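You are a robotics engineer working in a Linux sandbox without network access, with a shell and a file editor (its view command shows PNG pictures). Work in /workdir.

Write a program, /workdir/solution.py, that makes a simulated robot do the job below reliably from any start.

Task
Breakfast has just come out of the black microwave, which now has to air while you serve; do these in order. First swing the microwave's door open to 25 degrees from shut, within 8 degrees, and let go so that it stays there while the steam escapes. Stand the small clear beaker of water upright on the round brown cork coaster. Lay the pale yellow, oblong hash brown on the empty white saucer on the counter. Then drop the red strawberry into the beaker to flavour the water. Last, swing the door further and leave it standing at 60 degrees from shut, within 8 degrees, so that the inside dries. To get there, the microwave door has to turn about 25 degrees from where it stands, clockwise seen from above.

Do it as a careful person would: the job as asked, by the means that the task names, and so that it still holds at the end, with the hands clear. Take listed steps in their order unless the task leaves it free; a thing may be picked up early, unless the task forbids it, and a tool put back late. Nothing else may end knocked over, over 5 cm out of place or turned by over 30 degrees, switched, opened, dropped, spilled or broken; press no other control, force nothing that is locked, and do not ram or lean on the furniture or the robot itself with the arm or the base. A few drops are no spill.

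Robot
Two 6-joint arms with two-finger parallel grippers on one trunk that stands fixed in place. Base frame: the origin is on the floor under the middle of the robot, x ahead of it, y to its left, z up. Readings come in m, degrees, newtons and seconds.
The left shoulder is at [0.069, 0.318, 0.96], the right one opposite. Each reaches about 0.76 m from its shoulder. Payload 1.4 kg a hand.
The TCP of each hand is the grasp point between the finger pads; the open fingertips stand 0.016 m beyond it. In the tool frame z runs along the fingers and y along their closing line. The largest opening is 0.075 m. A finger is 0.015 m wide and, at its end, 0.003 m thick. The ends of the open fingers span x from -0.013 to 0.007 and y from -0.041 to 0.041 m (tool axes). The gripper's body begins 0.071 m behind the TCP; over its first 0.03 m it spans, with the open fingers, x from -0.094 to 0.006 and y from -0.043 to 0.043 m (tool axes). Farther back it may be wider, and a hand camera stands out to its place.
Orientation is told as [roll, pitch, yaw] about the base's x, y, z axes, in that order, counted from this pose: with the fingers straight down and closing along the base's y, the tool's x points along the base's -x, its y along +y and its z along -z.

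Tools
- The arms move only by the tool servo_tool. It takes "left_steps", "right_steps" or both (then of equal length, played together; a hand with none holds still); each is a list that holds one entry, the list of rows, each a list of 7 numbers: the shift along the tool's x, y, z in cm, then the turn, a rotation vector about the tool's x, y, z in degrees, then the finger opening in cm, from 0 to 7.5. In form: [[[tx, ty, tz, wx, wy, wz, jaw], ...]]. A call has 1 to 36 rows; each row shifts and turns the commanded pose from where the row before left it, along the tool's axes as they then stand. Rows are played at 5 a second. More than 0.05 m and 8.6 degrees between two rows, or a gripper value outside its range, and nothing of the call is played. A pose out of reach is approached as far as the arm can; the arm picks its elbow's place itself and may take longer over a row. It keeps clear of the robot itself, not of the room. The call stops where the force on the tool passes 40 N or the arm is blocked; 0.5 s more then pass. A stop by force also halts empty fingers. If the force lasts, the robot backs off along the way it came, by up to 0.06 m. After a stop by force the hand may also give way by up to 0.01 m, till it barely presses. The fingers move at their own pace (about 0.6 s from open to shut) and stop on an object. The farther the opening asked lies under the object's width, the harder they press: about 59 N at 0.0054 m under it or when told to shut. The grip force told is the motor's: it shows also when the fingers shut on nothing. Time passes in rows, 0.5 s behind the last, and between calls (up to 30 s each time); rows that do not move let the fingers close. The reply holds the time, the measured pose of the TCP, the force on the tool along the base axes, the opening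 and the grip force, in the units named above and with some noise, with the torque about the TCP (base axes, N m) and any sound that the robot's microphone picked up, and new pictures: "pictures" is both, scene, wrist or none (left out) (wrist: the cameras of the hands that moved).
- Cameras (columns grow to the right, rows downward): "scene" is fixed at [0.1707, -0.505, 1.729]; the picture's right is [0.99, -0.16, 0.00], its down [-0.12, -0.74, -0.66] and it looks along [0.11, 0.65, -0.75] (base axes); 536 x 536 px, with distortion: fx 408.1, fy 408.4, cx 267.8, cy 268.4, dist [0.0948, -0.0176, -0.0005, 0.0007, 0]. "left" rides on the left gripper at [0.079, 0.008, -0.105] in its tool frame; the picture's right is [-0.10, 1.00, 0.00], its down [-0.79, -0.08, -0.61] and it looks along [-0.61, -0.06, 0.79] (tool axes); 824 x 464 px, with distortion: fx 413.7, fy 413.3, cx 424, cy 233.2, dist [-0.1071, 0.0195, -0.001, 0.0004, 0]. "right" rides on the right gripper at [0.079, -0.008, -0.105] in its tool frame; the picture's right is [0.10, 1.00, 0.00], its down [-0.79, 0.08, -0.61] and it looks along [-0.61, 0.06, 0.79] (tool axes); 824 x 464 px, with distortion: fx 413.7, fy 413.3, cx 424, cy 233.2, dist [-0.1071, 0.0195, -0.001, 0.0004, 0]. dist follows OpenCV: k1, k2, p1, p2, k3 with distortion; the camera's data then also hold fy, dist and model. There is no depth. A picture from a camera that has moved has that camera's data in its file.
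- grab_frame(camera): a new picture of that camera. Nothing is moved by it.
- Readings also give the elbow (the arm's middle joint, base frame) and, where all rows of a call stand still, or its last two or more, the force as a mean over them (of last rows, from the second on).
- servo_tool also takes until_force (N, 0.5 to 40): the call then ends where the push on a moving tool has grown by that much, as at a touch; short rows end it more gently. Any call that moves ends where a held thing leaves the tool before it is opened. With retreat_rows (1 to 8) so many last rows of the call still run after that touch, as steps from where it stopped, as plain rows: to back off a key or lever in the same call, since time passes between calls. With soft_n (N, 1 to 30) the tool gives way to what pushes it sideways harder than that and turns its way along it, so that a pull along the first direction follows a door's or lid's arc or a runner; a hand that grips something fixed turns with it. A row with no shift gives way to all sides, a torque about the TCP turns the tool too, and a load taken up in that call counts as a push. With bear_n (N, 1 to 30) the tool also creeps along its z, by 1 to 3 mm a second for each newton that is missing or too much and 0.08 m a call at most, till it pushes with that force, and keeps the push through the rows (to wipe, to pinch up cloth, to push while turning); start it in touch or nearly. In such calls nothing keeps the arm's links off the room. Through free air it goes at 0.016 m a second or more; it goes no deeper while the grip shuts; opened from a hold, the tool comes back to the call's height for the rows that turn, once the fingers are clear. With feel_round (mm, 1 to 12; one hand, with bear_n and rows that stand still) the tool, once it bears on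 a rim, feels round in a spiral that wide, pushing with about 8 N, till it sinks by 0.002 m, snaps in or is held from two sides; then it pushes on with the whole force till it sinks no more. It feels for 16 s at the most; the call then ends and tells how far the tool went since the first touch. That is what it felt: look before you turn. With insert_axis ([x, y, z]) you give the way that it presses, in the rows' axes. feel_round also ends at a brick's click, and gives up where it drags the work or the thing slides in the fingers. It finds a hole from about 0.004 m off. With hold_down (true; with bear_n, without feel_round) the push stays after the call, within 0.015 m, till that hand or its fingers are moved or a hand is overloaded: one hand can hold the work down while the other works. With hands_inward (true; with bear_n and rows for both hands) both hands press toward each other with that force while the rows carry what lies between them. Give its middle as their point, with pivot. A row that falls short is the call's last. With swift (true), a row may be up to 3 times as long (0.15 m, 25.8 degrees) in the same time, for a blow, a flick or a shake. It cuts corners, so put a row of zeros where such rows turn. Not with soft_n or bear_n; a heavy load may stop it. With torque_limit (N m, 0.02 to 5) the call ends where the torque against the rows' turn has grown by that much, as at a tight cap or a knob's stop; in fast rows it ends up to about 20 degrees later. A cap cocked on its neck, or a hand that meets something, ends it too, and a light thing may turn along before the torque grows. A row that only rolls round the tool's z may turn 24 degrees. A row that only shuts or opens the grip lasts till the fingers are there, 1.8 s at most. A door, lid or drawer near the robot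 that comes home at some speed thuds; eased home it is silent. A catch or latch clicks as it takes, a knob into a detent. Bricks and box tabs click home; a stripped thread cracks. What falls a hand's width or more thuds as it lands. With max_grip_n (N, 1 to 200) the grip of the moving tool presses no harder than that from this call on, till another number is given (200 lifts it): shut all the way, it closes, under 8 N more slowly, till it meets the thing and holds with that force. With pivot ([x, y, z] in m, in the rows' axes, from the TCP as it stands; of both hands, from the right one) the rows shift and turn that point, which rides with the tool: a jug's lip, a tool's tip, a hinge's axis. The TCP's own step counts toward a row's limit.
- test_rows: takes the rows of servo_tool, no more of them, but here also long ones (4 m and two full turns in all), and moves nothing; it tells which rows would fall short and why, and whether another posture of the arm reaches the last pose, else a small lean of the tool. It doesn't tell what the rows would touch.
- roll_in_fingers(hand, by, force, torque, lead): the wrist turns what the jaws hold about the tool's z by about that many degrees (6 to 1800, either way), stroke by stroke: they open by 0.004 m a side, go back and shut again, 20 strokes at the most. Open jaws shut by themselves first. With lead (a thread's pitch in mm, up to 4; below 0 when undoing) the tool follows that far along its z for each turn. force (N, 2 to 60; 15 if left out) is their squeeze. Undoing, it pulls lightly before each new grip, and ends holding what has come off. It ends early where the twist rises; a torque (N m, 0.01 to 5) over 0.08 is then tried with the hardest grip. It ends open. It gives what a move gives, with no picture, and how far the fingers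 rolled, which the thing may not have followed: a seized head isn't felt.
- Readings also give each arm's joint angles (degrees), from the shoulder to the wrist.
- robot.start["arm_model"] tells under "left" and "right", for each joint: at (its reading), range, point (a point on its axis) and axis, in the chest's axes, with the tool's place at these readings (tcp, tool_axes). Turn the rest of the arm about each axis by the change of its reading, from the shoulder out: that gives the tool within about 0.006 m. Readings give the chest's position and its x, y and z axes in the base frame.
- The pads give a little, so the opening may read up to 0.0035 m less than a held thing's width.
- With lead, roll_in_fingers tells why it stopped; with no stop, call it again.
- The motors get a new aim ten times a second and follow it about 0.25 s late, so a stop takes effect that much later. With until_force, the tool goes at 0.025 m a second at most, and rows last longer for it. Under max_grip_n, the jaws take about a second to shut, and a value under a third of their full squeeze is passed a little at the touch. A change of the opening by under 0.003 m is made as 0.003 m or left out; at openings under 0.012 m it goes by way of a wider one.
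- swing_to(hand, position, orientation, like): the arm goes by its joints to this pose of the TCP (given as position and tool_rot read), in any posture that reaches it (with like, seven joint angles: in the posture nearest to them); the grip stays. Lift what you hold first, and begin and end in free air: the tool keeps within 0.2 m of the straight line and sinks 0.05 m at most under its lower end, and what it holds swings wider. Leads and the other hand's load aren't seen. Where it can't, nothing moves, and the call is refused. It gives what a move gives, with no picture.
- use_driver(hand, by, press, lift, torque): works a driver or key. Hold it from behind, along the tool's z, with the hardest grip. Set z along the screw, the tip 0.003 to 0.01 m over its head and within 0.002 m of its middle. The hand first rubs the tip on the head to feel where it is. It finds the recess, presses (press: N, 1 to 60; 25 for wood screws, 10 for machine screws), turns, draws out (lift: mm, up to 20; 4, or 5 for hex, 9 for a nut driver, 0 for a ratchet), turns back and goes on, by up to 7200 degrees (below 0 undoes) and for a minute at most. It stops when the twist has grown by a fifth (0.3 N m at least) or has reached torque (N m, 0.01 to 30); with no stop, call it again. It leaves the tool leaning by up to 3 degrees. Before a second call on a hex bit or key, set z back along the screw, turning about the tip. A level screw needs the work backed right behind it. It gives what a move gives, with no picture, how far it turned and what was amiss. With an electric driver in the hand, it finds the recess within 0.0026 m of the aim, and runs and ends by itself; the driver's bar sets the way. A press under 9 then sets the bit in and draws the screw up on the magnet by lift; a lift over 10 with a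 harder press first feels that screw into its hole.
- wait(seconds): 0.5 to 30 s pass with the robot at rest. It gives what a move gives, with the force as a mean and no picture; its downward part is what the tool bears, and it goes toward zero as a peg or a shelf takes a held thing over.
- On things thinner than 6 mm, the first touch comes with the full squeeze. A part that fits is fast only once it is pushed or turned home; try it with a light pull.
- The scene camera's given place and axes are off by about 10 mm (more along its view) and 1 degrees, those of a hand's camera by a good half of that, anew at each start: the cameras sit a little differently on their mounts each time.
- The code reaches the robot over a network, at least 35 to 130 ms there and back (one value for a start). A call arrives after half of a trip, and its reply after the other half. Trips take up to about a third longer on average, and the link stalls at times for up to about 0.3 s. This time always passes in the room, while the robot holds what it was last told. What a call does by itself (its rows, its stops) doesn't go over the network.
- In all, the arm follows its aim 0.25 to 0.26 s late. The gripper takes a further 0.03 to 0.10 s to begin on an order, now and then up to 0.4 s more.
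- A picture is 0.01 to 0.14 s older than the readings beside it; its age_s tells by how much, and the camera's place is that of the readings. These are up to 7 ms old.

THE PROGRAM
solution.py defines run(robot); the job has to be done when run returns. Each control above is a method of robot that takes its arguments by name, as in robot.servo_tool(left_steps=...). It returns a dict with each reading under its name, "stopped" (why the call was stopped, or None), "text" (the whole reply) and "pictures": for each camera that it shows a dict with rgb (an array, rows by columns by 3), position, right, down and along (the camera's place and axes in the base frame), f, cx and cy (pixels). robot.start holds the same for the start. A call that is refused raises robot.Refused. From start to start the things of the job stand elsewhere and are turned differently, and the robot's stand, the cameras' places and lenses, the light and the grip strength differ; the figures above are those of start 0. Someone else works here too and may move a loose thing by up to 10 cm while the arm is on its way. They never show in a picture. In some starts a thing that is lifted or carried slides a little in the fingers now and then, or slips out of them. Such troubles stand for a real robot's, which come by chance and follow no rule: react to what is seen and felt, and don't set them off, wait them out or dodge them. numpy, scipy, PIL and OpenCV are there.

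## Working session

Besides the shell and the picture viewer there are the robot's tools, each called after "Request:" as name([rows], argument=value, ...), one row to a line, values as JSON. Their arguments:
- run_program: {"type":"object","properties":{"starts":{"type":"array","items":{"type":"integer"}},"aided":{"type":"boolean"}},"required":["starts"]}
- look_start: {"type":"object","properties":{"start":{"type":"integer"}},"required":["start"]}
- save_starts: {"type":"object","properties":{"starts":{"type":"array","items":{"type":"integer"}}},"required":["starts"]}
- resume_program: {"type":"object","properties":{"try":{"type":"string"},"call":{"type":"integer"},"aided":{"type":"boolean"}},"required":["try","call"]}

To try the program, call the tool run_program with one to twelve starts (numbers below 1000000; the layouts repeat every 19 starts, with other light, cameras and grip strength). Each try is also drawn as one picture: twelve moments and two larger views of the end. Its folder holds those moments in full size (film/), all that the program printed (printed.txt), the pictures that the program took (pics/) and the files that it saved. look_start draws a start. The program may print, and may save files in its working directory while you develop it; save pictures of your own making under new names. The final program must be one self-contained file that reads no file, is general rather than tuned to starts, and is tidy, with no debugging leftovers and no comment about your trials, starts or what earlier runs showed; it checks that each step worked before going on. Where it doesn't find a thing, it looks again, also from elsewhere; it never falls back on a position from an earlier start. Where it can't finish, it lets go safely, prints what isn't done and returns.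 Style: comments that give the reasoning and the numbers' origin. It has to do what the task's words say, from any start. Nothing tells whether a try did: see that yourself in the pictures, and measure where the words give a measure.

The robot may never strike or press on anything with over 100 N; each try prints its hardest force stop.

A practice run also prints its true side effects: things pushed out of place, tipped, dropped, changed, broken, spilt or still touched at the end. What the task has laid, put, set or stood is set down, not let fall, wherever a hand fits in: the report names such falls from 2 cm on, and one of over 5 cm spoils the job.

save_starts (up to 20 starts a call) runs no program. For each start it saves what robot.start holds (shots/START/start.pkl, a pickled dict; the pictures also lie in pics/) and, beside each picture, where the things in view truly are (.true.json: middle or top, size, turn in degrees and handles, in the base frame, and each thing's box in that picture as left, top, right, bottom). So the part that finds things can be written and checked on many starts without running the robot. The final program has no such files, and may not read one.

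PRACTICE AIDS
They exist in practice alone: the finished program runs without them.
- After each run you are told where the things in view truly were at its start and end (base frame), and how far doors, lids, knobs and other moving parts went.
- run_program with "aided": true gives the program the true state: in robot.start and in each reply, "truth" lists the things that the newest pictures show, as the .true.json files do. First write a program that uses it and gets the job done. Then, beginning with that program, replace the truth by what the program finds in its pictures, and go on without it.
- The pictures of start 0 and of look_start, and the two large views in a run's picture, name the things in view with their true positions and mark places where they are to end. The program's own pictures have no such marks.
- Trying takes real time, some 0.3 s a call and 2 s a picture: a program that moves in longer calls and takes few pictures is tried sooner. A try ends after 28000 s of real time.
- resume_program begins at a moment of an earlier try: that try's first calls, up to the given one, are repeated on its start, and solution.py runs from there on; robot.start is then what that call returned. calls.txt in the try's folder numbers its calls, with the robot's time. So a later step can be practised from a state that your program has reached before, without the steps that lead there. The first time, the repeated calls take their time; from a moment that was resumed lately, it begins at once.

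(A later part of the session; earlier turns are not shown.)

```bash
cd /workdir && wc runs/034_start9516/log.txt && head -c 9000 runs/034_start9516/log.txt
```

```text
  468  9184 50464 runs/034_start9516/log.txt
 #1 t1.0 l n2 jaw7.5 [0.1546 0.5488 1.0327] err [0. 0. 0.] 0.0 F [0.0, -0.3, 0.6] gap 0.0749 0.1   
 #2 t2.0 l n2 jaw7.5 [0.1547 0.5496 1.0317] err [ 0.1  0.8 -1. ] 0.2 F [1.2, 3.1, 2.5] gap 0.0749 0.0   
 #3 t3.0 r n2 jaw7.5 [ 0.3036 -0.2975  0.8844] err [0.  0.2 0. ] 0.0 F [-0.5, -0.7, 0.3] gap 0.0749 0.1   
 #4 t4.8 r n6 jaw7.5 [ 0.3023 -0.2971  0.9679] err [-1.3  0.4 -2.1] 0.4 F [0.4, 0.5, -3.0] gap 0.0749 0.0   
 #5 t6.5 r n6 jaw7.5 [ 0.2408 -0.2596  1.0391] err [ 0.8  0.4 -0.9] 0.2 F [-0.5, -2.4, -0.6] gap 0.0749 0.0   
 #6 t8.7 l n8 jaw7.5 [0.2399 0.4201 1.0511] err [-0.1  0.1  1.1] 0.4 F [-0.4, 2.5, 2.5] gap 0.0749 0.1   
 #7 t9.5 l n1 jaw7.5 [0.2399 0.4201 1.051 ] err [-0.1  0.1  1. ] 0.4 F [0.2, 1.4, 2.2] gap 0.0749 0.1   
 #8 t11.1 l n5 jaw7.5 [0.2497 0.3594 1.0484] err [-0.3 -0.6 -1.6] 0.5 F [-2.3, 0.5, -3.1] gap 0.0749 0.1   
 #9 t11.9 l n1 jaw7.5 [0.2497 0.3594 1.0484] err [-0.3 -0.6 -1.6] 0.5 F [-1.8, 0.6, -2.8] gap 0.0749 0.1   
 #10 t13.5 l n5 jaw7.5 [0.2498 0.3199 1.0387] err [-0.2 -0.1 -1.3] 0.8 F [-2.1, 0.5, -3.0] gap 0.0749 0.0   
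 #11 t14.4 l n1 jaw7.5 [0.2499 0.3199 1.0387] err [-0.1 -0.1 -1.3] 0.8 F [-2.3, 0.4, -2.4] gap 0.0749 0.0   
 #12 t16.4 l n7 jaw7.5 [0.2794 0.199  1.0493] err [-0.6 -1.  -0.7] 0.3 F [-3.4, 2.9, -5.4] gap 0.0749 0.1   
 #13 t17.1 l n1 jaw7.5 [0.2793 0.1988 1.0494] err [-0.7 -1.2 -0.6] 0.2 F [-2.7, 2.1, -2.5] gap 0.0749 0.1   
 #14 t19.4 l n8 jaw7.5 [0.2797 0.0494 1.0501] err [-0.3 -0.6  0.1] 0.3 F [-2.4, 3.8, -2.9] gap 0.0749 0.1   
 #15 t20.1 l n1 jaw7.5 [0.2798 0.0492 1.0504] err [-0.2 -0.8  0.4] 0.3 F [-1.8, 3.3, -3.2] gap 0.0749 0.1   
 #16 t23.3 l n12 jaw7.5 [0.2805 0.3095 1.0402] err [ 0.5 -0.5  0.2] 0.2 F [4.1, 0.7, 3.9] gap 0.0749 0.0   
 #17 t24.1 l n1 jaw7.5 [0.2802 0.3098 1.0404] err [ 0.2 -0.2  0.4] 0.2 F [2.7, 0.3, 2.4] gap 0.0749 0.0   
 #18 t25.9 l n5 jaw7.5 [0.2794 0.248  1.0489] err [-0.6 -2.  -1.1] 0.5 F [-2.1, 1.6, -2.4] gap 0.0749 0.0   
 #19 t26.7 l n1 jaw7.5 [0.2794 0.248  1.0489] err [-0.6 -2.  -1.1] 0.5 F [-1.7, 0.7, -2.6] gap 0.0749 0.0   
 #20 t29.4 l n9 jaw7.5 [0.2794 0.4201 1.0512] err [-0.6  0.1  1.2] 0.5 F [0.0, 0.6, 2.5] gap 0.0749 0.0   
 #21 t30.2 l n1 jaw7.5 [0.2794 0.4202 1.0512] err [-0.6  0.2  1.2] 0.5 F [0.6, 0.1, 1.7] gap 0.0749 0.0   
 #22 t32.1 l n5 jaw7.5 [0.2896 0.361  1.0484] err [-0.4  1.  -1.6] 0.6 F [-4.6, -1.1, -5.4] gap 0.0749 0.1   
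 #23 t32.9 l n1 jaw7.5 [0.2898 0.3609 1.0484] err [-0.2  0.9 -1.6] 0.7 F [-1.9, 1.2, -2.0] gap 0.0749 0.0   
 #24 t34.8 l n5 jaw7.5 [0.2884 0.3196 1.0383] err [-1.6 -0.4 -1.7] 0.4 F [-0.1, -0.8, -1.1] gap 0.0749 0.1   
 #25 t35.6 l n1 jaw7.5 [0.2885 0.3193 1.0383] err [-1.5 -0.7 -1.7] 0.5 F [-2.0, 0.6, -2.4] gap 0.0749 0.1   
LOOK 1 l lev 0.8500 door 0.0  LOST ['coaster', 'saucer', 'hash brown', 'strawberry', 'beaker'] 
LOOK 2 l lev 0.8500 door 0.0  LOST ['coaster', 'saucer', 'hash brown', 'strawberry', 'beaker'] 
LOOK 3 l lev 0.8549 door 0.0 coas v1.0 s0.98 f1.0 x22| sauc v1.0 s0.95 f0.9 x7| stra v1.0 s0.98 f0.8 x0| beak v1.0 s0.84 f0.8 x0| LOST ['hash brown'] 
LOOK 4 l lev 0.8625 door 0.0 coas v1.0 s1.00 f1.0 x6| sauc v0.8 s0.94 f1.0 x2| stra v1.0 s0.97 f0.9 x2| beak v1.0 s0.91 f0.9 x0| hash v1.0 s1.00 f0.9 x0|  
LOOK 5 l lev 0.8639 door 0.0 coas v0.3 s1.00 f0.9 x15| hash v0.8 s1.00 f0.9 x1| stra v1.0 s0.84 f0.8 x2| beak v1.0 s0.84 f1.0 x1|  
LOOK 6 l lev 0.8634 door 0.0 coas v0.9 s0.98 f1.0 x6| sauc v0.9 s1.00 f0.9 x1| hash v0.9 s0.98 f0.9 x0| stra v1.0 s0.86 f0.7 x0| beak v1.0 s0.84 f0.8 x1| hand v0.6 s0.80 f0.8 x0|  
LOOK 7 l lev 0.8635 door 0.0 coas v1.0 s1.00 f1.0 x5| sauc v0.9 s0.91 f1.0 x0| hash v1.0 s0.95 f0.9 x1| stra v1.0 s1.00 f0.8 x0| beak v1.0 s0.92 f0.9 x1|  
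LOOK 8 l lev 0.8646 door 0.0 hand v0.7 s0.93 f0.8 x12| micr v0.7 s0.84 f0.9 x3|  
LOOK 9 l lev 0.8638 door 0.0 sauc v0.7 s1.00 f1.0 x6| hash v1.0 s0.95 f0.9 x1| micr v0.3 s0.90 f0.9 x3|  
LOOK 10 l lev 0.8637 door 0.0 coas v1.0 s0.97 f1.0 x14| sauc v1.0 s0.97 f1.0 x4| hash v0.9 s0.96 f0.9 x2| stra v1.0 s0.88 f0.8 x0| beak v0.8 s0.80 f0.8 x1| hand v0.5 s0.93 f0.8 x1| micr v0.2 s1.00 f0.8 x0|  
 #26 t43.2 l n4 jaw7.5 [0.2409 0.3059 1.0492] err [-0.9 -0.5  0.8] 0.3 F [2.1, 1.4, 2.5] gap 0.0749 0.0   
 #27 t45.2 r n7 jaw7.5 [ 0.2795 -0.1516  1.0491] err [-0.5 -1.6 -0.9] 0.2 F [-1.9, -2.6, -2.8] gap 0.0749 0.1   
 #28 t46.0 r n1 jaw7.5 [ 0.2795 -0.1515  1.0491] err [-0.5 -1.5 -0.9] 0.2 F [-1.8, -1.9, -2.5] gap 0.0749 0.0   
 #29 t48.2 r n8 jaw7.5 [ 0.2813 -0.0002  1.0503] err [ 1.3 -0.2  0.3] 0.1 F [-2.2, -4.8, -3.6] gap 0.0749 0.0   
 #30 t49.0 r n1 jaw7.5 [ 0.2813 -0.0001  1.0503] err [ 1.3 -0.1  0.3] 0.1 F [-1.9, -4.0, -2.5] gap 0.0749 0.0   
 #31 t51.0 r n7 jaw7.5 [ 0.2796 -0.0196  1.0383] err [-0.4  0.4 -1.7] 0.4 F [2.1, 2.9, 2.1] gap 0.0749 0.0   
 #32 t51.8 r n1 jaw7.5 [ 0.2796 -0.0196  1.0383] err [-0.4  0.4 -1.7] 0.4 F [2.2, 2.8, 2.3] gap 0.0749 0.2   
LOOK 11 r lev 0.8623 door 0.0 beak v1.0 s0.89 f0.8 x2| stra v1.0 s1.00 f0.9 x5| LOST ['coaster', 'saucer'] 
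LOOK 12 r lev 0.8612 door 0.0 stra v0.8 s1.00 f0.9 x11| sauc v0.9 s0.75 f0.6 x7| hash v1.0 s1.00 f0.9 x18| LOST ['coaster'] 
LOOK 13 r lev 0.8592 door 0.0 sauc v0.5 s0.83 f0.8 x13| hash v1.0 s1.00 f0.9 x13| stra v1.0 s0.95 f0.9 x8| beak v1.0 s0.88 f1.0 x0| LOST ['coaster'] 
 #33 t57.5 r n11 jaw7.5 [ 0.2487 -0.2624  1.034 ] err [-0.4 -0.7 -0.1] 0.5 F [2.5, 2.9, 3.5] gap 0.0749 0.0   
>> pull_door 
 #34 t59.6 l n2 jaw7.5 [0.2399 0.3067 1.0486] err [-1.9  0.3  0.2] 0.3 F [1.9, -1.2, 1.7] gap 0.0749 0.1 {'max_grip_n': 40}  
 #35 t62.0 l n9 jaw7.5 [0.3366 0.467  1.049 ] err [-1.5  1.  -0.8] 0.5 F [-0.1, -3.5, -0.6] gap 0.0749 0.0   
 #36 t62.8 l n1 jaw7.5 [0.3367 0.4669 1.049 ] err [-1.4  0.9 -0.8] 0.5 F [-0.1, 0.0, 0.2] gap 0.0749 0.0   
LOOK 14 l lev 0.8592 door 0.0 hand v0.6 s1.00 f0.8 x5| LOST ['coaster'] 
 #37 t65.0 l n2 jaw4.2 [0.3375 0.4673 1.0499] err [-0.6  1.3  0.1] 0.1 F [0.2, 1.1, 1.5] gap 0.042 0.1   
 #38 t67.0 l n7 jaw4.2 [0.3669 0.467  1.0314] err [-0.3 -0.5 -1.5] 0.4 F [-1.3, 0.5, 1.7] gap 0.042 0.1   
SETTLE 1.6 1.6 
 #39 t68.9 l n6 jaw4.2 [0.3883 0.4666 1.0178] err [ 0.1 -0.2 -1.4] 0.4 F [-0.2, -0.2, 0.9] gap 0.042 0.2 {'until_force': 22.0}  
JAW 0 left true [0.4023 0.4657 0.998 ] h-1 t55 lean-0 z-level 0.1388
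 #40 t71.0 l n2 jaw0.0 [0.3914 0.4653 1.0205] err [ 3.2 -1.5  1.3] 10.8 F [2.8, 6.5, 4.0] gap 0.0143 28.5   
 #41 t72.5 l n2 jaw0.0 [0.3911 0.4646 1.0208] err [ 2.9 -2.2  1.6] 11.7 F [3.9, 7.4, 4.1] gap 0.0129 31.2   
 #42 t73.5 l n2 jaw0.0 [0.3911 0.4646 1.0207] err [ 2.9 -2.2  1.5] 11.7 F [3.1, 7.3, 3.8] gap 0.0129 31.2   
 #43 t78.7 l n23 jaw0.0 [0.2405 0.5177 1.0141] err [ 4.8 -2.3  6.8] 10.8 F [9.9, 8.1, 7.0] gap 0.0126 32.7   
JAW 0.027 left true [0.2616 0.5167 1.0081] h-6 t58 lean-9 z-level 0.1489
 #44 t80.0 l n2 jaw2.7 [0.2387 0.5236 1.0116] err [3.  3.6 4.3] 1.6 F [0.9, 4.4, 3.3] gap 0.0273 4.0   
 #45 t82.0 l n9 jaw2.7 [0.2138 0.5365 1.0149] err [ 18.4   8.6 -21.4] 2.2 F [1.3, 0.0, -0.3] gap 0.0266 0.7  stopped in row 5 (left hand): the held thing left the tool; the commanded pose is now the measured one stopped in row 5 (left hand): the held thing left the tool; the commanded pose is now the measured one
!! pull_door the left arm was stopped: stopped in row 5 (left hand): the held thing left the tool; the commanded pose is now the measured one
>> see_door 
>> inspect 
 #46 t84.1 l n7 jaw2.7 [0.1463 0.4817 1.1047] err [ 0.4 -0.8  0.7] 0.6 F [0.8, 0.5, -1.0] gap 0.0266 0.1   
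 #47 t84.8 l n1 jaw2.7 [0.1463 0.4814 1.1049] err [ 0.4 -1.1  0.9] 0.6 F [1.5, 0.2, -1.5] gap 0.0266 0.1   
LOOK 15 l lev 0.8587 door 27.3 sauc v1.0 s0.98 f0.5 x7| hand v0.4 s0.96 f0.6 x6| door v0.5 s0.85 f0.8 x17| LOST ['coaster'] 
>> inspect 
 #48 t89.8 l n18 jaw2.7 [0.3106 0.1055 0.9978] err [-3.5 -1.1 -0. ] 0.2 F [-4.1, 6.6, -4.1] gap 0.0266 0.1   
 #49 t90.6 l n1 jaw2.7 [0.3109 0.1054 0.998 ] err [-3.2 -1.2  0.2] 0.2 F [-1.8, 3.5, -2.2] gap 0.0266 0.2   
LOOK 16 l lev 0.8593 door 27.3 coas v0.8 s0.89 f0.8 x3|  
>> pick_up beaker
 #50 t95.0 l n14 jaw2.7 [0.2327 0.306  1.0523] err [-2.3 -1.2  0.2] 0.2 F [-0.4, -1.8, 1.0] gap 0.0266 0.2   
PLAN beaker 1.4 right [24  0 30  0  0]
 #51 t98.7 r n10 jaw7.5 [ 0.3705 -0.0853  0.973 ] err [ 2.2 -1.8 -0.3] 0.8 F [-4.7, -2.8, -2.0] gap 0.0749 0.1   
 #52 t99.7 r n2 jaw7.5 [ 0.3705 -0.0853  0.9731] err [ 2.2 -1.8 -0.2] 0.8 F [-3.8, -3.1, -1.6] gap 0.0749 0.2 {'max_grip_n': 200}  
 #53 t100.5 r n1 jaw7.5 [ 0.3705 -0.0853  0.9732] err [ 2.2 -1.8 -0.1] 0.8 F [-2.2, -2.6, -1.1] gap 0.0749 0.0   
LOOK 17 r lev 0.8590 door 27.3 hash v1.0 s1.00 f0.9 x15| stra v0.7 s0.98 f1.0 x1| beak v1.0 s0.88 f0.7 x2|  
 #54 t103.4 r n8 jaw7.5 [ 0.3914 -0.0695  0.9388] err [ 4.  -2.4  0.8] 0.8 F [-2.9, -3.0, -0.8] gap 0.0749 0.0 {'until_force': 22.0}  
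 #55 t104.2 r n1 jaw7.5 [ 0.3904 -0.0665  0.938 ] err [3.  0.6 0. ] 0.2 F [-1.7, -1.0, -0.2] gap 0.0749 0.2   
 #56 t105.0 r n1 jaw7.5 [ 0.3892 -0.0667  0.9369] err [ 1.8  0.4 -1.1] 0.2 F [3.6, 2.0, 1.7] gap 0.0749 0.2   
 #57 t105.8 r n1 jaw7.5 [ 0.3873 -0.0682  0.9369] err [-0.1 -1.1 -1.1] 0.4 F [4.6, 2.8, 
```

```bash
cd /workdir && cat src/e_hand.py
```

```text
# ------------------------------------------------------------------------------- motion

WIDE_OPEN = 0.075
NO_GRIP_LIMIT = 200
# Step lengths for one row (0.2 s); a row turns 1 degree for each 4 mm of these.
TRAVEL, CARRY, CREEP = 0.028, 0.014, 0.008
TURN_LENGTH = 0.004
LONGEST_ROW = 0.034  # 8.5 degrees, just within the servo's limit
# Room kept on the way, where the arm trails its command and cuts corners.
TRAVEL_CLEARANCE = 0.022
# The joints' friction shows as up to about 15 N, so only more than that is a touch.
TOUCH_FORCE = 22.0
MOVE_ERROR = 0.013  # the soft joints leave a free move up to about a centimetre off its goal
BEAKER_SLIDE = 0.015  # how far the smooth beaker may sink in the fingers between two looks
# Friction stops each joint about this many degrees short of its aim, whichever way it goes.
JOINT_DRAG = np.array([0.22, 0.42, 0.36, 0.38, 0.34, 0.32])


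def way_length(start, end):
    return np.maximum(norm(end[0] - start[0]),
                      TURN_LENGTH * np.degrees(norm(turn_between(start[1], end[1]))))


class Hand:
    """One arm. Its methods take true poses and turn them into readings with the map."""

    def __init__(self, robot, name, room):
        self.robot, self.name, self.room, self.world = robot, name, room, room.world
        self.side = 1 if name == "left" else -1
        self.other = None
        self.note(robot.start)
        self.start_afresh()
        self.jaw = self.gap
        self.mount = None  # the camera's position and axes in the tool
        self.load = None  # the held shape, and its position and axes in the tool
        self.view = None  # its camera's last
        self.trail = None  # the poses of the last move
        self.leaning = False  # whether the last reply told of a link that touched something
        self.random = np.random.default_rng(0)

    def start_afresh(self):
        """At the start and after a stop, the servo's aim is taken to be where the tool is."""
        self.wanted = self.read  # what the tool should read after the rows so far
        self.aim = self.read  # where these rows have put the servo's aim, to get it there
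        self.drift = np.zeros(6)  # the way (-1 to 1) that each joint has last been going
        self.sag = np.zeros(6)  # degrees by which the aim has to lead, apart from friction

    def note(self, reply):
        angles = reply[self.name + "_tool_rot"]
        self.read = (np.array(reply[self.name + "_position"], float),
                     Rotation.from_euler("xyz", angles, degrees=True).as_matrix() @ FINGERS_DOWN)
        self.gap = float(np.clip(reply[self.name + "_finger_gap"], 0, WIDE_OPEN))
        self.grip_force = reply[self.name + "_grip_force"]

    @property
    def pose(self):
        return self.world.true_pose(self.side, *self.read)

    def load_spheres(self):
        if not self.load:
            return np.zeros((0, 4))
        shape, position, axes = self.load
        # The beaker's foot must not catch on anything if it slides down on the way.
        sunk = position - BEAKER_SLIDE * (shape is BEAKER) * axes[:, 2]
        return np.concatenate([load_spheres(*self.load), load_spheres(shape, sunk, axes)[:12]])

    def spheres(self):
        position, axes = self.pose
        return arm_spheres(self.side, position[None], axes[None], self.gap, self.load_spheres())

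    def joints(self, position, axes):
        return joints_for(self.side, *self.world.read_pose(self.side, position, axes))

    # ------------------------------------------------------------------------- the servo

    def send(self, rows, **options):
        """Plays rows of shifts (cm) and turns; raises Blocked if a move is stopped."""
        rows = [[*map(float, row), 100 * float(self.jaw)] for row in rows]
        try:
            reply = self.robot.servo_tool(**{self.name + "_steps": [rows]}, **options)
        except self.robot.Refused as refusal:
            self.start_afresh()
            raise Trouble(f"the {self.name} arm refused a move: {refusal}")
        self.note(reply)
        self.other.note(reply)
        self.leaning = any(self.name in line and "leant on" in line for line in reply["text"].splitlines())
        # A row that falls short ends the call like a stop, but only the text says so.
        stopped = reply["stopped"] or "out of reach" in reply["text"] and "it fell short"
        if stopped:
            self.start_afresh()
            if np.any(np.array(rows)[:, :6]):
                raise Blocked(f"the {self.name} arm was stopped: {stopped}")
        return reply

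    def play(self, positions, axes, **options):
        """Goes through these read poses, one a row, with the aim ahead by what the joints lag."""
        before = joints_for(self.side, self.wanted[0][None], self.wanted[1][None])
        joints = off_the_stops(self.side, joints_for(self.side, positions, axes), 1.5)
        end = Chain(self.side, joints[-1])
        self.wanted = end.tcp[0], end.axes[0]
        for row, change in enumerate(np.diff(joints, axis=0, prepend=before)):
            self.drift = np.clip(self.drift + change / JOINT_DRAG, -1, 1)
            joints[row] += JOINT_DRAG * self.drift + self.sag
        chain, rows = Chain(self.side, off_the_stops(self.side, joints, 0.6)), []
        for aim in zip(chain.tcp, chain.axes):
            parts = int(way_length(self.aim, aim) / LONGEST_ROW) + 1
            for position, turned in zip(*straight(self.aim, aim, np.arange(1, parts + 1) / parts)):
                back = self.aim[1].T
                rows.append([*(100 * back @ (position - self.aim[0])),
                             *np.degrees(back @ turn_between(self.aim[1], turned))])
                self.aim = position, turned
        for first in range(0, len(rows), 36):
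            self.send(rows[first:first + 36], **options)

    def move(self, *waypoints, step=CREEP, **options):
        """Goes straight from each waypoint to the next, easing in and out over two rows."""
        start = self.world.true_pose(self.side, *self.wanted)
        legs = [straight(start, start, [0])]
        for goal in waypoints:
            count = int(np.ceil(way_length(start, goal) / step)) + 2
            speeds = np.minimum(np.minimum(np.arange(1, count + 1), np.arange(count, 0, -1)), 3)
            legs.append(straight(start, goal, np.cumsum(speeds) / speeds.sum()))
            start = goal
        self.trail = joined(legs)
        self.play(*self.world.read_pose(self.side, *joined(legs[1:])), **options)

    def check_arrival(self, allowed):
        """A hand that stays this far off its goal lies on something, too lightly to show
        through the friction. Then it goes back by 0.025 along the way it came."""
        if self.leaning or norm(self.read[0] - self.wanted[0]) > allowed:
            positions, axes = self.trail
            apart = norm(positions - self.pose[0])
            index = max(np.flatnonzero(apart[:np.argmin(apart)] > 0.025), default=0)
            self.wanted, self.sag = self.read, np.zeros(6)
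            self.move((positions[index], axes[index]))
            raise Blocked(f"something holds the {self.name} hand back")

    def settle(self, within=0.0015, allowed=MOVE_ERROR):
        """Leads the soft joints on till the tool reads what it should; for free air only."""
        for _ in range(4):
            self.check_arrival(allowed)
            if max(norm(self.read[0] - self.wanted[0]), way_length(self.read, self.wanted) / 1.5) < within:
                return
            wanted, read = joints_for(self.side, *map(np.array, zip(self.wanted, self.read)))
            missing = wanted - read
            self.drift = np.clip(self.drift + 1.5 * missing / JOINT_DRAG, -1, 1)
            self.sag += 0.6 * missing
            self.sag /= max(abs(self.sag).max() / 1.5, 1)  # no load here bends a joint further
            self.play(self.wanted[0][None], self.wanted[1][None])
        self.check_arrival(allowed / 2)

    def set_jaw(self, opening, **options):
        """Opens or shuts the fingers, and waits till they are at rest."""
        self.jaw = opening
        for _ in range(4):
            before = self.gap
            self.send(np.zeros((2, 6)), **options)
            if abs(self.gap - before) < 0.0006 or abs(self.gap - opening) < 0.0015:
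                return

    def grasp_firmly(self, force):
        """Shuts the fingers with this force; two seconds of rows let them get there."""
        self.jaw = 0
        self.send(np.zeros((10, 6)), max_grip_n=force)

    def grasp_gently(self, width, force):
        """Shuts the fingers on soft food of about this width.

        Told to shut with a small force, they may run on for some millimetres after the touch,
        and at about 3 N a millimetre that makes a dent. So they are sent to ever smaller
        openings, 0.6 mm at a time, each by way of a wider one since they make no step under
        3 mm. Once they press, a limit below that force keeps them where they are.
        """
        self.set_jaw(width + 0.009)
        opening = self.jaw = width + 0.003
        self.send(np.zeros((3, 6)), max_grip_n=force)
        while self.grip_force < force and opening > width - 0.011:
            opening = min(opening - 0.0002, self.gap - 0.0006)
            for jaw in (opening + 0.006, opening):
                self.jaw = jaw
                self.send(np.zeros((1, 6)), max_grip_n=NO_GRIP_LIMIT)
        self.jaw = 0
        self.send(np.zeros((2, 6)), max_grip_n=max(0.7 * force, 1))

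    def photograph(self):
        """The read pose, the picture and the opening; the still row lets the hand come to rest."""
        picture = self.send(np.zeros((1, 6)), pictures="wrist")["pictures"][self.name]
        return self.read, picture, self.gap

    def find_mount(self, shots):
        """Corrects the camera's given place on the hand by where it sees the fingertips."""
        (position, axes), picture, gap = shots[0]
        given = (axes.T @ (picture["position"] - position),
                 axes.T @ np.stack([picture[key] for key in ("right", "down", "along")], axis=-1))
        self.mount = given
        found = [View(picture, gap).fingertips(given) for _, picture, gap in shots]
        found = [pixels for pixels in found if pixels is not None]
        if not found:
            return False
        tips = (FINGERTIP + [0, gap / 2, 0]) * [[1, -1, 1], [1, 1, 1]]
        view = View(picture, gap)

        def mount(change):  # in units of the mount's stated error, 5 mm and 0.6 degrees
            return given[0] + 0.005 * change[3:], turn(0.01 * change[:3]) @ given[1]

        def misfit(change):
            off = view.project(tips, mount(change)) - np.median(found, axis=0)
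            return np.concatenate([off.ravel() / 0.5, change])

        self.mount = mount(least_squares(misfit, np.zeros(6)).x)
        return True

    # ---------------------------------------------------------------------------- paths

    def strain(self, position, axes, **surroundings):
        """A cost for each pose, infinite if it is out of reach or in something."""
        room = joint_room(self.joints(position, axes))
        cost = np.full(len(position), np.inf)
        reached = room > 0
        if np.ndim(surroundings.get("door_angles")):
            surroundings["door_angles"] = surroundings["door_angles"][reached]
        if reached.any():
            clearance = self.room.clearance(self, position[reached], axes[reached], **surroundings)
            cost[reached] = (2 * ramp(room[reached], 14, 0) ** 2
                             + 10 * ((0.03 - np.minimum(clearance, 0.03)) / 0.03) ** 3
                             + np.where(clearance < -0.003, np.inf, 0))
        return cost

    def squeeze(self, waypoints):
        """By how much (m) the way falls short of the room wanted: at worst, and summed up."""
        legs = [straight(start, end, np.linspace(0, 1, 2 + int(way_length(start, end) / 0.008)))
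                for start, end in zip(waypoints, waypoints[1:])]
        position, axes = joined(legs)
        joints = self.joints(position, axes)
        room = joint_room(joints)
        # A degree beyond a joint's limit, or of a sudden swing of a joint, counts as 0.01 m.
        overreach = 0.01 * (np.maximum(min(room[0], 0) - 0.3 - room, 0)
                            + np.maximum(abs(np.gradient(joints, axis=0)).max(axis=1) - 12, 0))
        clearance = self.room.clearance(self, position, axes)
        # Close to an end, the way need not be much freer than that end itself.
        gone = np.append(0, np.cumsum(way_length((position[:-1], axes[:-1]), (position[1:], axes[1:]))))
        wanted = np.minimum(clearance[0] + 0.1 * gone, clearance[-1] + 0.1 * (gone[-1] - gone))
        wanted = np.minimum(wanted - 0.003, TRAVEL_CLEARANCE)
        short = np.maximum(wanted - clearance, 0) + overreach
        # Half of the room wanted is the least that will do.
        return (short - np.maximum(wanted, 0.004) / 2).max(), short.sum()

    def route(self, goal):
        """The waypoints of a free way to the goal, the simplest first; None if there is none."""
        start = self.pose
        options = [[]]
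        for rise in (0, 0.015, 0.03, 0.05, 0.08, 0.12):
            top = max(start[0][2], goal[0][2]) + rise
            up, over = raised(start, top - start[0][2]), raised(goal, top - goal[0][2])
            options += [[up], [over], [up, over]]
        if not self.load:
            options += [[backed_off(start, back), backed_off(goal, on)]
                        for back in (0, 0.05, 0.1) for on in (0, 0.05, 0.1)]
        tried = []
        for vias in options:
            tried.append((*self.squeeze([start, *vias, goal]), vias))
            if tried[-1][1] == 0:
                return [via for via in vias
                        if min(way_length(via, start), way_length(via, goal)) > 0.001] + [goal]
        # Otherwise three waypoints are moved about at random, and what frees the way is kept.
        # Water may only be turned about the vertical.
        tipping = 0 if self.load and self.load[0] is BEAKER else 0.6
        low, high = np.sort([start[0], goal[0]], axis=0)

        def rated(vias):
            """A load stays low and back from the counter's edge, where a slip does least harm."""
            worst, short = self.squeeze([start, *vias, goal])
            astray = sum(max(low[0] - x, 0) + 0.3 * max(z - high[2], 0) for (x, _, z), _ in vias)
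            return worst, short + 10 * max(worst, 0) + 0.2 * astray * bool(self.load), vias

        best = rated(list(zip(*straight(start, goal, [0.2, 0.5, 0.8]))))
        for _ in range(700):
            size = self.random.choice([0.005, 0.015, 0.04])
            shift = self.random.normal(0, size, 3)
            turned = turn(self.random.normal(0, size * 6, 3) * [tipping, tipping, 1])
            chosen = self.random.random(3) < 0.5
            vias = [(np.maximum(via[0] + shift, [-1, -1, low[2]]), turned @ via[1]) if moved else via
                    for via, moved in zip(best[2], chosen)]
            best = min(best, rated(vias), key=lambda way: way[1])
            if best[1] == 0:
                break
        worst, _, vias = min(tried + [best], key=lambda way: way[0])
        return vias + [goal] if worst <= 0 else None

    def rise(self, height):
        """Goes up to this height over the counter, and back if need be, as far as is free."""
        start = self.pose
        missing = self.world.level + height - start[0][2]
        if missing < 0.005:
            return
        back = -start[0] * [1, 1, 0] / norm(start[0][:2])
        for share in (1, 0.6, 0.3):
            for slope in (0, 0.5, 1):
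                goal = start[0] + share * missing * (UP + slope * back), start[1]
                if self.squeeze([start, goal])[0] <= 0:
                    return self.move(goal, step=CARRY)

    def travel(self, goals):
        """Goes to the first of the goals to which there is a way, and returns its index."""
        for index, goal in enumerate(goals):
            waypoints = self.route(goal)
            if waypoints:
                self.move(*waypoints, step=CARRY if self.load else TRAVEL)
                self.check_arrival(MOVE_ERROR)
                return index
        raise Trouble(f"there is no free way for the {self.name} arm")
```

```bash
cd /workdir && tail -c +9000 runs/034_start9516/log.txt | head -c 9000
```

```text
 0.4] gap 0.0749 0.0   
 #58 t106.6 r n1 jaw7.5 [ 0.387  -0.0677  0.9373] err [-0.4 -0.6 -0.7] 0.4 F [2.0, 1.2, 0.0] gap 0.0749 0.1   
SETTLE 4.7 1.0 
 #59 t107.3 r n1 jaw7.5 [ 0.387  -0.0677  0.9373] err [-0.4 -0.6 -0.7] 0.4 F [3.3, 1.2, 0.2] gap 0.0749 0.1   
LOOK 18 r lev 0.8586 door 27.3 hash v1.0 s1.00 f0.9 x7| stra v0.9 s0.97 f1.0 x1| beak v1.0 s0.80 f0.7 x0|  
 #60 t110.3 r n7 jaw7.5 [ 0.4066 -0.0578  0.9059] err [-0.7 -0.6  0.9] 0.2 F [-3.4, -1.9, -0.5] gap 0.0749 0.0 {'until_force': 22.0}  
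SETTLE 1.3 1.3 
 #61 t111.0 r n1 jaw7.5 [ 0.4067 -0.0578  0.906 ] err [-0.6 -0.6  1. ] 0.2 F [-3.9, -1.0, 0.9] gap 0.0749 0.0   
LOOK 19 r lev 0.8585 door 27.3 hash v1.0 s1.00 f0.9 x13| stra v1.0 s0.98 f1.0 x6| beak v1.0 s0.69 f0.8 x2|  
 #62 t112.6 r n3 jaw7.5 [ 0.4094 -0.0591  0.9056] err [-0.3 -1.1  0.9] 0.2 F [-3.9, -2.2, -1.6] gap 0.0749 0.0 {'until_force': 22.0}  
SETTLE 1.4 1.4 
 #63 t116.5 r n10 jaw0.0 [ 0.4094 -0.0594  0.9056] err [-0.3 -1.4  0.9] 0.2 F [-2.0, -1.0, -0.7] gap 0.0567 15.1 {'max_grip_n': 15}  
 #64 t118.5 r n7 jaw0.0 [ 0.405 -0.064  0.933] err [-3.9 -4.  -7.7] 1.8 F [0.4, -0.3, -3.9] gap 0.0567 14.8   
 #65 t119.3 r n1 jaw0.0 [ 0.4094 -0.0599  0.9398] err [ 0.5  0.1 -0.9] 0.2 F [-1.9, -0.1, -2.5] gap 0.0567 14.6   
SETTLE 9.5 1.0 load
 #66 t120.1 r n1 jaw0.0 [ 0.4094 -0.0599  0.9399] err [ 0.5  0.1 -0.8] 0.2 F [-0.3, -0.8, -3.1] gap 0.0567 14.0   
LOOK 20 r lev 0.8587 door 27.3 hash v1.0 s1.00 f0.9 x3| stra v0.5 s1.00 f1.0 x0|  HELD beaker [26.4 -0.3 53.1] rot [-1.  1.  0.] v1.0 s0.68 true []
>> set_down 
 #67 t127.0 r n28 jaw0.0 [0.3172 0.1266 0.9493] err [-0.1  0.1 -3.1] 0.7 F [2.7, 5.9, 0.9] gap 0.0567 14.8   
 #68 t127.8 r n1 jaw0.0 [0.3176 0.1267 0.9489] err [ 0.3  0.2 -3.5] 0.5 F [2.5, 7.2, -0.3] gap 0.0567 15.0   
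 #69 t128.6 r n1 jaw0.0 [0.3188 0.1259 0.9497] err [ 1.5 -0.6 -2.7] 0.4 F [2.7, 6.5, 1.3] gap 0.0567 14.4   
 #70 t129.7 r n1 jaw0.0 [0.3179 0.1256 0.9527] err [ 0.6 -0.9  0.3] 0.1 F [5.7, 11.3, 1.5] gap 0.0567 14.3   
SETTLE 3.1 1.1 load
 #71 t130.4 r n1 jaw0.0 [0.3178 0.1256 0.9524] err [ 0.5 -0.9  0. ] 0.2 F [3.3, 5.3, 1.2] gap 0.0567 14.5   
LOOK 21 r lev 0.8578 door 27.1 coas v0.2 s1.00 f1.0 x24| sauc v1.0 s0.81 f0.8 x13| stra v0.4 s0.64 f0.8 x17|  HELD beaker [24.9 -0.2 54.2] rot [  0.   0. -13.] v1.0 s0.74 true []
 #72 t132.4 r n4 jaw0.0 [0.3071 0.1138 0.9456] err [ 1.2 -0.8 -2.4] 0.1 F [3.7, 6.4, 0.3] gap 0.0567 14.8   
SETTLE 2.8 2.8 load
 #73 t133.2 r n1 jaw0.0 [0.3071 0.1138 0.9455] err [ 1.2 -0.8 -2.5] 0.1 F [3.0, 5.7, -0.6] gap 0.0567 14.5   
LOOK 22 r lev 0.8577 door 27.0 coas v0.3 s1.00 f1.0 x1| sauc v1.0 s0.83 f0.9 x6| stra v0.8 s0.84 f0.9 x9|  HELD beaker [24.7 -0.1 54.6] rot [ -0.  -0. -13.] v1.0 s0.74 true []
>> let_go 
 #74 t135.5 r n6 jaw0.0 [0.3056 0.1137 0.923 ] err [ 1.  -0.7  0.9] 0.3 F [2.2, 5.0, 0.2] gap 0.0567 15.3   
 #75 t136.2 r n1 jaw0.0 [0.3044 0.1136 0.9226] err [-0.2 -0.8  0.5] 0.1 F [-1.4, -2.1, -2.2] gap 0.0567 14.9   
SETTLE 1.5 1.0 load
 #76 t137.8 r n5 jaw0.0 [0.3053 0.1145 0.9154] err [ 0.6 -0.1  4.3] 0.5 F [1.8, 4.3, 2.4] gap 0.0567 14.5   
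JAW 0.075 right true [0.3011 0.1225 0.9241] h11 t31 lean0 z-level 0.0664
 #77 t139.0 r n2 jaw7.5 [0.3057 0.1143 0.9155] err [ 1.  -0.3  4.4] 0.4 F [0.8, 1.1, -0.4] gap 0.0745 0.0   
 #78 t142.0 r n12 jaw7.5 [0.2728 0.1033 0.9723] err [ 6.1 -1.9 -5.9] 1.1 F [-0.8, -4.4, -3.7] gap 0.0745 0.1   
 #79 t143.0 r n2 jaw7.5 [0.2728 0.1034 0.9731] err [ 6.1 -1.8 -5.1] 1.0 F [0.6, -0.7, -2.5] gap 0.0745 0.1   
>> confirm 
 #80 t143.8 r n1 jaw7.5 [0.2728 0.1034 0.9732] err [ 6.1 -1.8 -5. ] 1.0 F [0.7, -0.8, -2.4] gap 0.0745 0.1   
LOOK 23 r lev 0.8576 door 26.9 coas v0.4 s1.00 f1.0 x4| sauc v0.9 s0.84 f1.2 x15| stra v1.0 s0.92 f0.9 x1| beak v1.0 s0.91 f1.1 x1|  
>> pick_up hash brown
 #81 t148.2 r n16 jaw7.5 [ 0.2423 -0.2641  1.03  ] err [ 0.5 -0.5 -0.6] 1.0 F [-2.2, 1.8, -3.0] gap 0.0745 0.1   
PLAN hash brown 8.6 left [0.   0.   5.   0.   0.01]
>> inspect 
 #82 t151.4 l n9 jaw2.7 [0.3622 0.1657 1.0261] err [-3.4 -2.9 -0.1] 0.4 F [-4.4, 1.9, -3.1] gap 0.0266 0.2   
 #83 t152.2 l n1 jaw2.7 [0.3622 0.1656 1.0261] err [-3.4 -3.  -0.1] 0.4 F [-3.9, 2.4, -2.6] gap 0.0266 0.1   
LOOK 24 l lev 0.8575 door 26.9 beak v0.7 s0.71 f0.4 x1| hash v0.9 s0.93 f1.0 x0| stra v0.7 s0.91 f0.7 x0|  
PLAN hash brown 6.8 left [ 0.  0. 30. -6.  0.]
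 #84 t155.8 l n6 jaw2.7 [0.3829 0.1743 0.9289] err [-1.1 -1.6  0.2] 0.5 F [4.1, -4.0, 1.7] gap 0.0266 0.0   
 #85 t157.0 l n2 jaw6.8 [0.3827 0.1743 0.9286] err [-1.3 -1.6 -0.1] 0.5 F [2.6, -2.7, 1.4] gap 0.0683 0.0 {'max_grip_n': 200}  
 #86 t157.8 l n1 jaw6.8 [0.3827 0.1743 0.9286] err [-1.3 -1.6 -0.1] 0.5 F [2.2, -1.9, 1.1] gap 0.0683 0.0   
LOOK 25 l lev 0.8576 door 26.9 hash v1.0 s0.88 f1.0 x3| beak v0.5 s1.00 f0.3 x1|  
 #87 t159.7 l n5 jaw6.8 [0.3894 0.1714 0.9119] err [-1.2 -2.5 -0.1] 0.3 F [0.2, 0.7, 1.8] gap 0.0683 0.1 {'until_force': 22.0}  
 #88 t160.5 l n1 jaw6.8 [0.3897 0.1732 0.9117] err [-0.9 -0.7 -0.3] 0.3 F [-1.9, 1.2, -0.1] gap 0.0683 0.0   
SETTLE 2.7 1.1 
 #89 t161.3 l n1 jaw6.8 [0.3897 0.1732 0.9117] err [-0.9 -0.7 -0.3] 0.3 F [-1.5, -0.2, 0.6] gap 0.0683 0.0   
LOOK 26 l lev 0.8576 door 26.9 hash v1.0 s0.88 f1.0 x1|  
 #90 t163.2 l n5 jaw6.8 [0.397  0.1701 0.8947] err [-2.2 -0.8 -1.4] 0.3 F [-3.2, 0.3, 1.0] gap 0.0683 0.0 {'until_force': 22.0}  
 #91 t164.0 l n1 jaw6.8 [0.3983 0.1705 0.8958] err [-0.9 -0.4 -0.3] 0.4 F [-6.5, 4.3, -0.8] gap 0.0683 0.0   
SETTLE 2.7 1.0 
 #92 t164.8 l n1 jaw6.8 [0.3987 0.1705 0.8962] err [-0.5 -0.4  0.1] 0.6 F [-2.4, 0.9, 0.7] gap 0.0683 0.0   
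LOOK 27 l lev 0.8576 door 26.9 hash v1.0 s0.89 f1.0 x1|  
 #93 t166.3 l n3 jaw6.8 [0.3983 0.1698 0.8962] err [-0.7 -0.5  0.2] 0.4 F [-2.5, 2.0, -0.3] gap 0.0683 0.0 {'until_force': 22.0}  
SETTLE 0.9 0.9 
 #94 t167.5 l n2 jaw6.3 [0.3984 0.1696 0.8962] err [-0.6 -0.7  0.2] 0.4 F [-2.8, 1.9, -0.6] gap 0.0633 0.0   
 #95 t168.9 l n3 jaw5.7 [0.3985 0.1699 0.8961] err [-0.5 -0.4  0.1] 0.4 F [-2.5, 0.6, -0.1] gap 0.0563 0.2 {'max_grip_n': 2.2}  
 #96 t169.7 l n1 jaw6.2 [0.3984 0.1695 0.8962] err [-0.6 -0.8  0.2] 0.4 F [-1.6, 1.5, 0.6] gap 0.0623 0.1 {'max_grip_n': 200}  
 #97 t170.7 l n1 jaw5.6 [0.3985 0.1697 0.8961] err [-0.5 -0.6  0.1] 0.4 F [-1.3, 0.7, 0.3] gap 0.0563 0.0 {'max_grip_n': 200}  
 #98 t171.7 l n1 jaw6.2 [0.3984 0.1694 0.8962] err [-0.6 -0.9  0.2] 0.4 F [-1.7, 0.7, -0.1] gap 0.0612 0.0 {'max_grip_n': 200}  
 #99 t172.6 l n1 jaw5.5 [0.3985 0.1697 0.8962] err [-0.5 -0.6  0.2] 0.4 F [-0.9, 0.8, -0.1] gap 0.0553 0.2 {'max_grip_n': 200}  
 #100 t173.4 l n1 jaw6.1 [0.3984 0.1694 0.8963] err [-0.6 -0.9  0.3] 0.4 F [-1.8, 0.7, -0.9] gap 0.0602 0.1 {'max_grip_n': 200}  
 #101 t174.2 l n1 jaw5.5 [0.3986 0.1697 0.8963] err [-0.4 -0.6  0.3] 0.4 F [-1.3, 1.0, -0.6] gap 0.0542 0.1 {'max_grip_n': 200}  
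 #102 t175.2 l n1 jaw6.0 [0.3985 0.1694 0.8962] err [-0.5 -0.9  0.2] 0.4 F [-1.7, 1.3, 0.5] gap 0.0592 0.1 {'max_grip_n': 200}  
 #103 t176.1 l n1 jaw5.4 [0.3986 0.1697 0.8962] err [-0.4 -0.6  0.2] 0.4 F [-1.2, 0.0, 0.1] gap 0.0532 0.0 {'max_grip_n': 200}  
 #104 t176.9 l n1 jaw5.9 [0.3985 0.1693 0.8963] err [-0.5 -1.   0.3] 0.4 F [-2.4, 0.6, 0.1] gap 0.0581 0.1 {'max_grip_n': 200}  
 #105 t177.7 l n1 jaw5.3 [0.3987 0.1697 0.8963] err [-0.3 -0.6  0.3] 0.4 F [-0.4, 0.2, 1.1] gap 0.0522 0.0 {'max_grip_n': 200}  
 #106 t178.7 l n1 jaw5.8 [0.3986 0.1693 0.8963] err [-0.4 -1.   0.3] 0.4 F [-1.7, 1.2, 0.2] gap 0.057 0.1 {'max_grip_n': 200}  
 #107 t179.7 l n1 jaw5.2 [0.3987 0.1697 0.8963] err [-0.3 -0.6  0.3] 0.4 F [-1.5, 0.8, -0.2] gap 0.0511 0.0 {'max_grip_n': 200}  
 #108 t180.6 l n1 jaw5.6 [0.3986 0.1693 0.8963] err [-0.4 -1.   0.3] 0.4 F [-2.5, 0.8, 0.6] gap 0.0563 0.1 {'max_grip_n': 200}  
 #109 t181.6 l n1 jaw5.0 [0.3987 0.1697 0.8963] err [-0.3 -0.6  0.3] 0.4 F [-0.6, 0.9, 0.3] gap 0.05 0.0 {'max_grip_n': 200}  
 #110 t182.6 l n1 jaw5.5 [0.3986 0.1693 0.8963] err [-0.4 -1.   0.3] 0.4 F [-1.5, 1.1, 0.3] gap 0.0553 0.0 {'max_grip_n': 200}  
 #111 t183.4 l n1 jaw4.9 [0.3988 0.1696 0.8963] err [-0.2 -0.7  0.3] 0.4 F [-0.5, 0.0, -0.1] gap 0.0493 0.0 {'max_grip_n': 200}  
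 #112 t184.4 l n1 jaw5.5 [0.3987 0.1693 0.8963] err [-0.3 -1.   0.3] 0.4 F [-1.9, 1.1, -0.1] gap 0.0542 0.0 {'max_grip_n': 200}  
 #113 t185.2 l n1 jaw4.9 [0.3988 0.1696 0.8963] err [-0.2 -0.7  0.3] 0.4 F [-0.5, -0.1, 0.4] gap 0.0483 0.0 {'max_grip_n': 200}  
 #114 t186.2 l n1 jaw5.4 [0.3988 0.1691 0.8964] err [-0.2 -1.2  0.4] 0.4 F [-1.3, 1.2, 0.3] gap 0.0532 0.1 {'max_grip_n': 200}  
 #115 t187.1 l n1 jaw4.8 [0.3989 0.1695 0.8964] err [-0.1 -0.8  0.4] 0.4 F [-1.2, 1.0, -0.2] gap 0.0473 0.1 {'max_grip_n': 200}  
 #116 t188.1 l n1 jaw5.3 [0.3988 0.1691 0.8964] err [-0.2 -1.2  0.4] 0.4 F [-1.3, 1.0, 0.8] gap 0.0532 0.0 {'max_grip_n': 200}  
 #117 t188.9 l n1 jaw4.7 [0.3989 0.1695 0.8964] err [-0.1 -0.8  0.4] 0.4 F [-0.6, 0.2, 0.6] gap 0.0473 0.1 {'max_grip_n': 200}  
 #118 t189.7 l n1 jaw5.2 [0.3988 0.1691 0.8964] err [-0.2 -1.2  0.4] 0.4 F [-1.3, 0.9, 0.7] gap 0.0522 0.1 {'max_grip_n': 200}  
 #119 t190.7 l n1 jaw4.7 [0.399  0.1694 0.8964] err [-0.  -0.9
```

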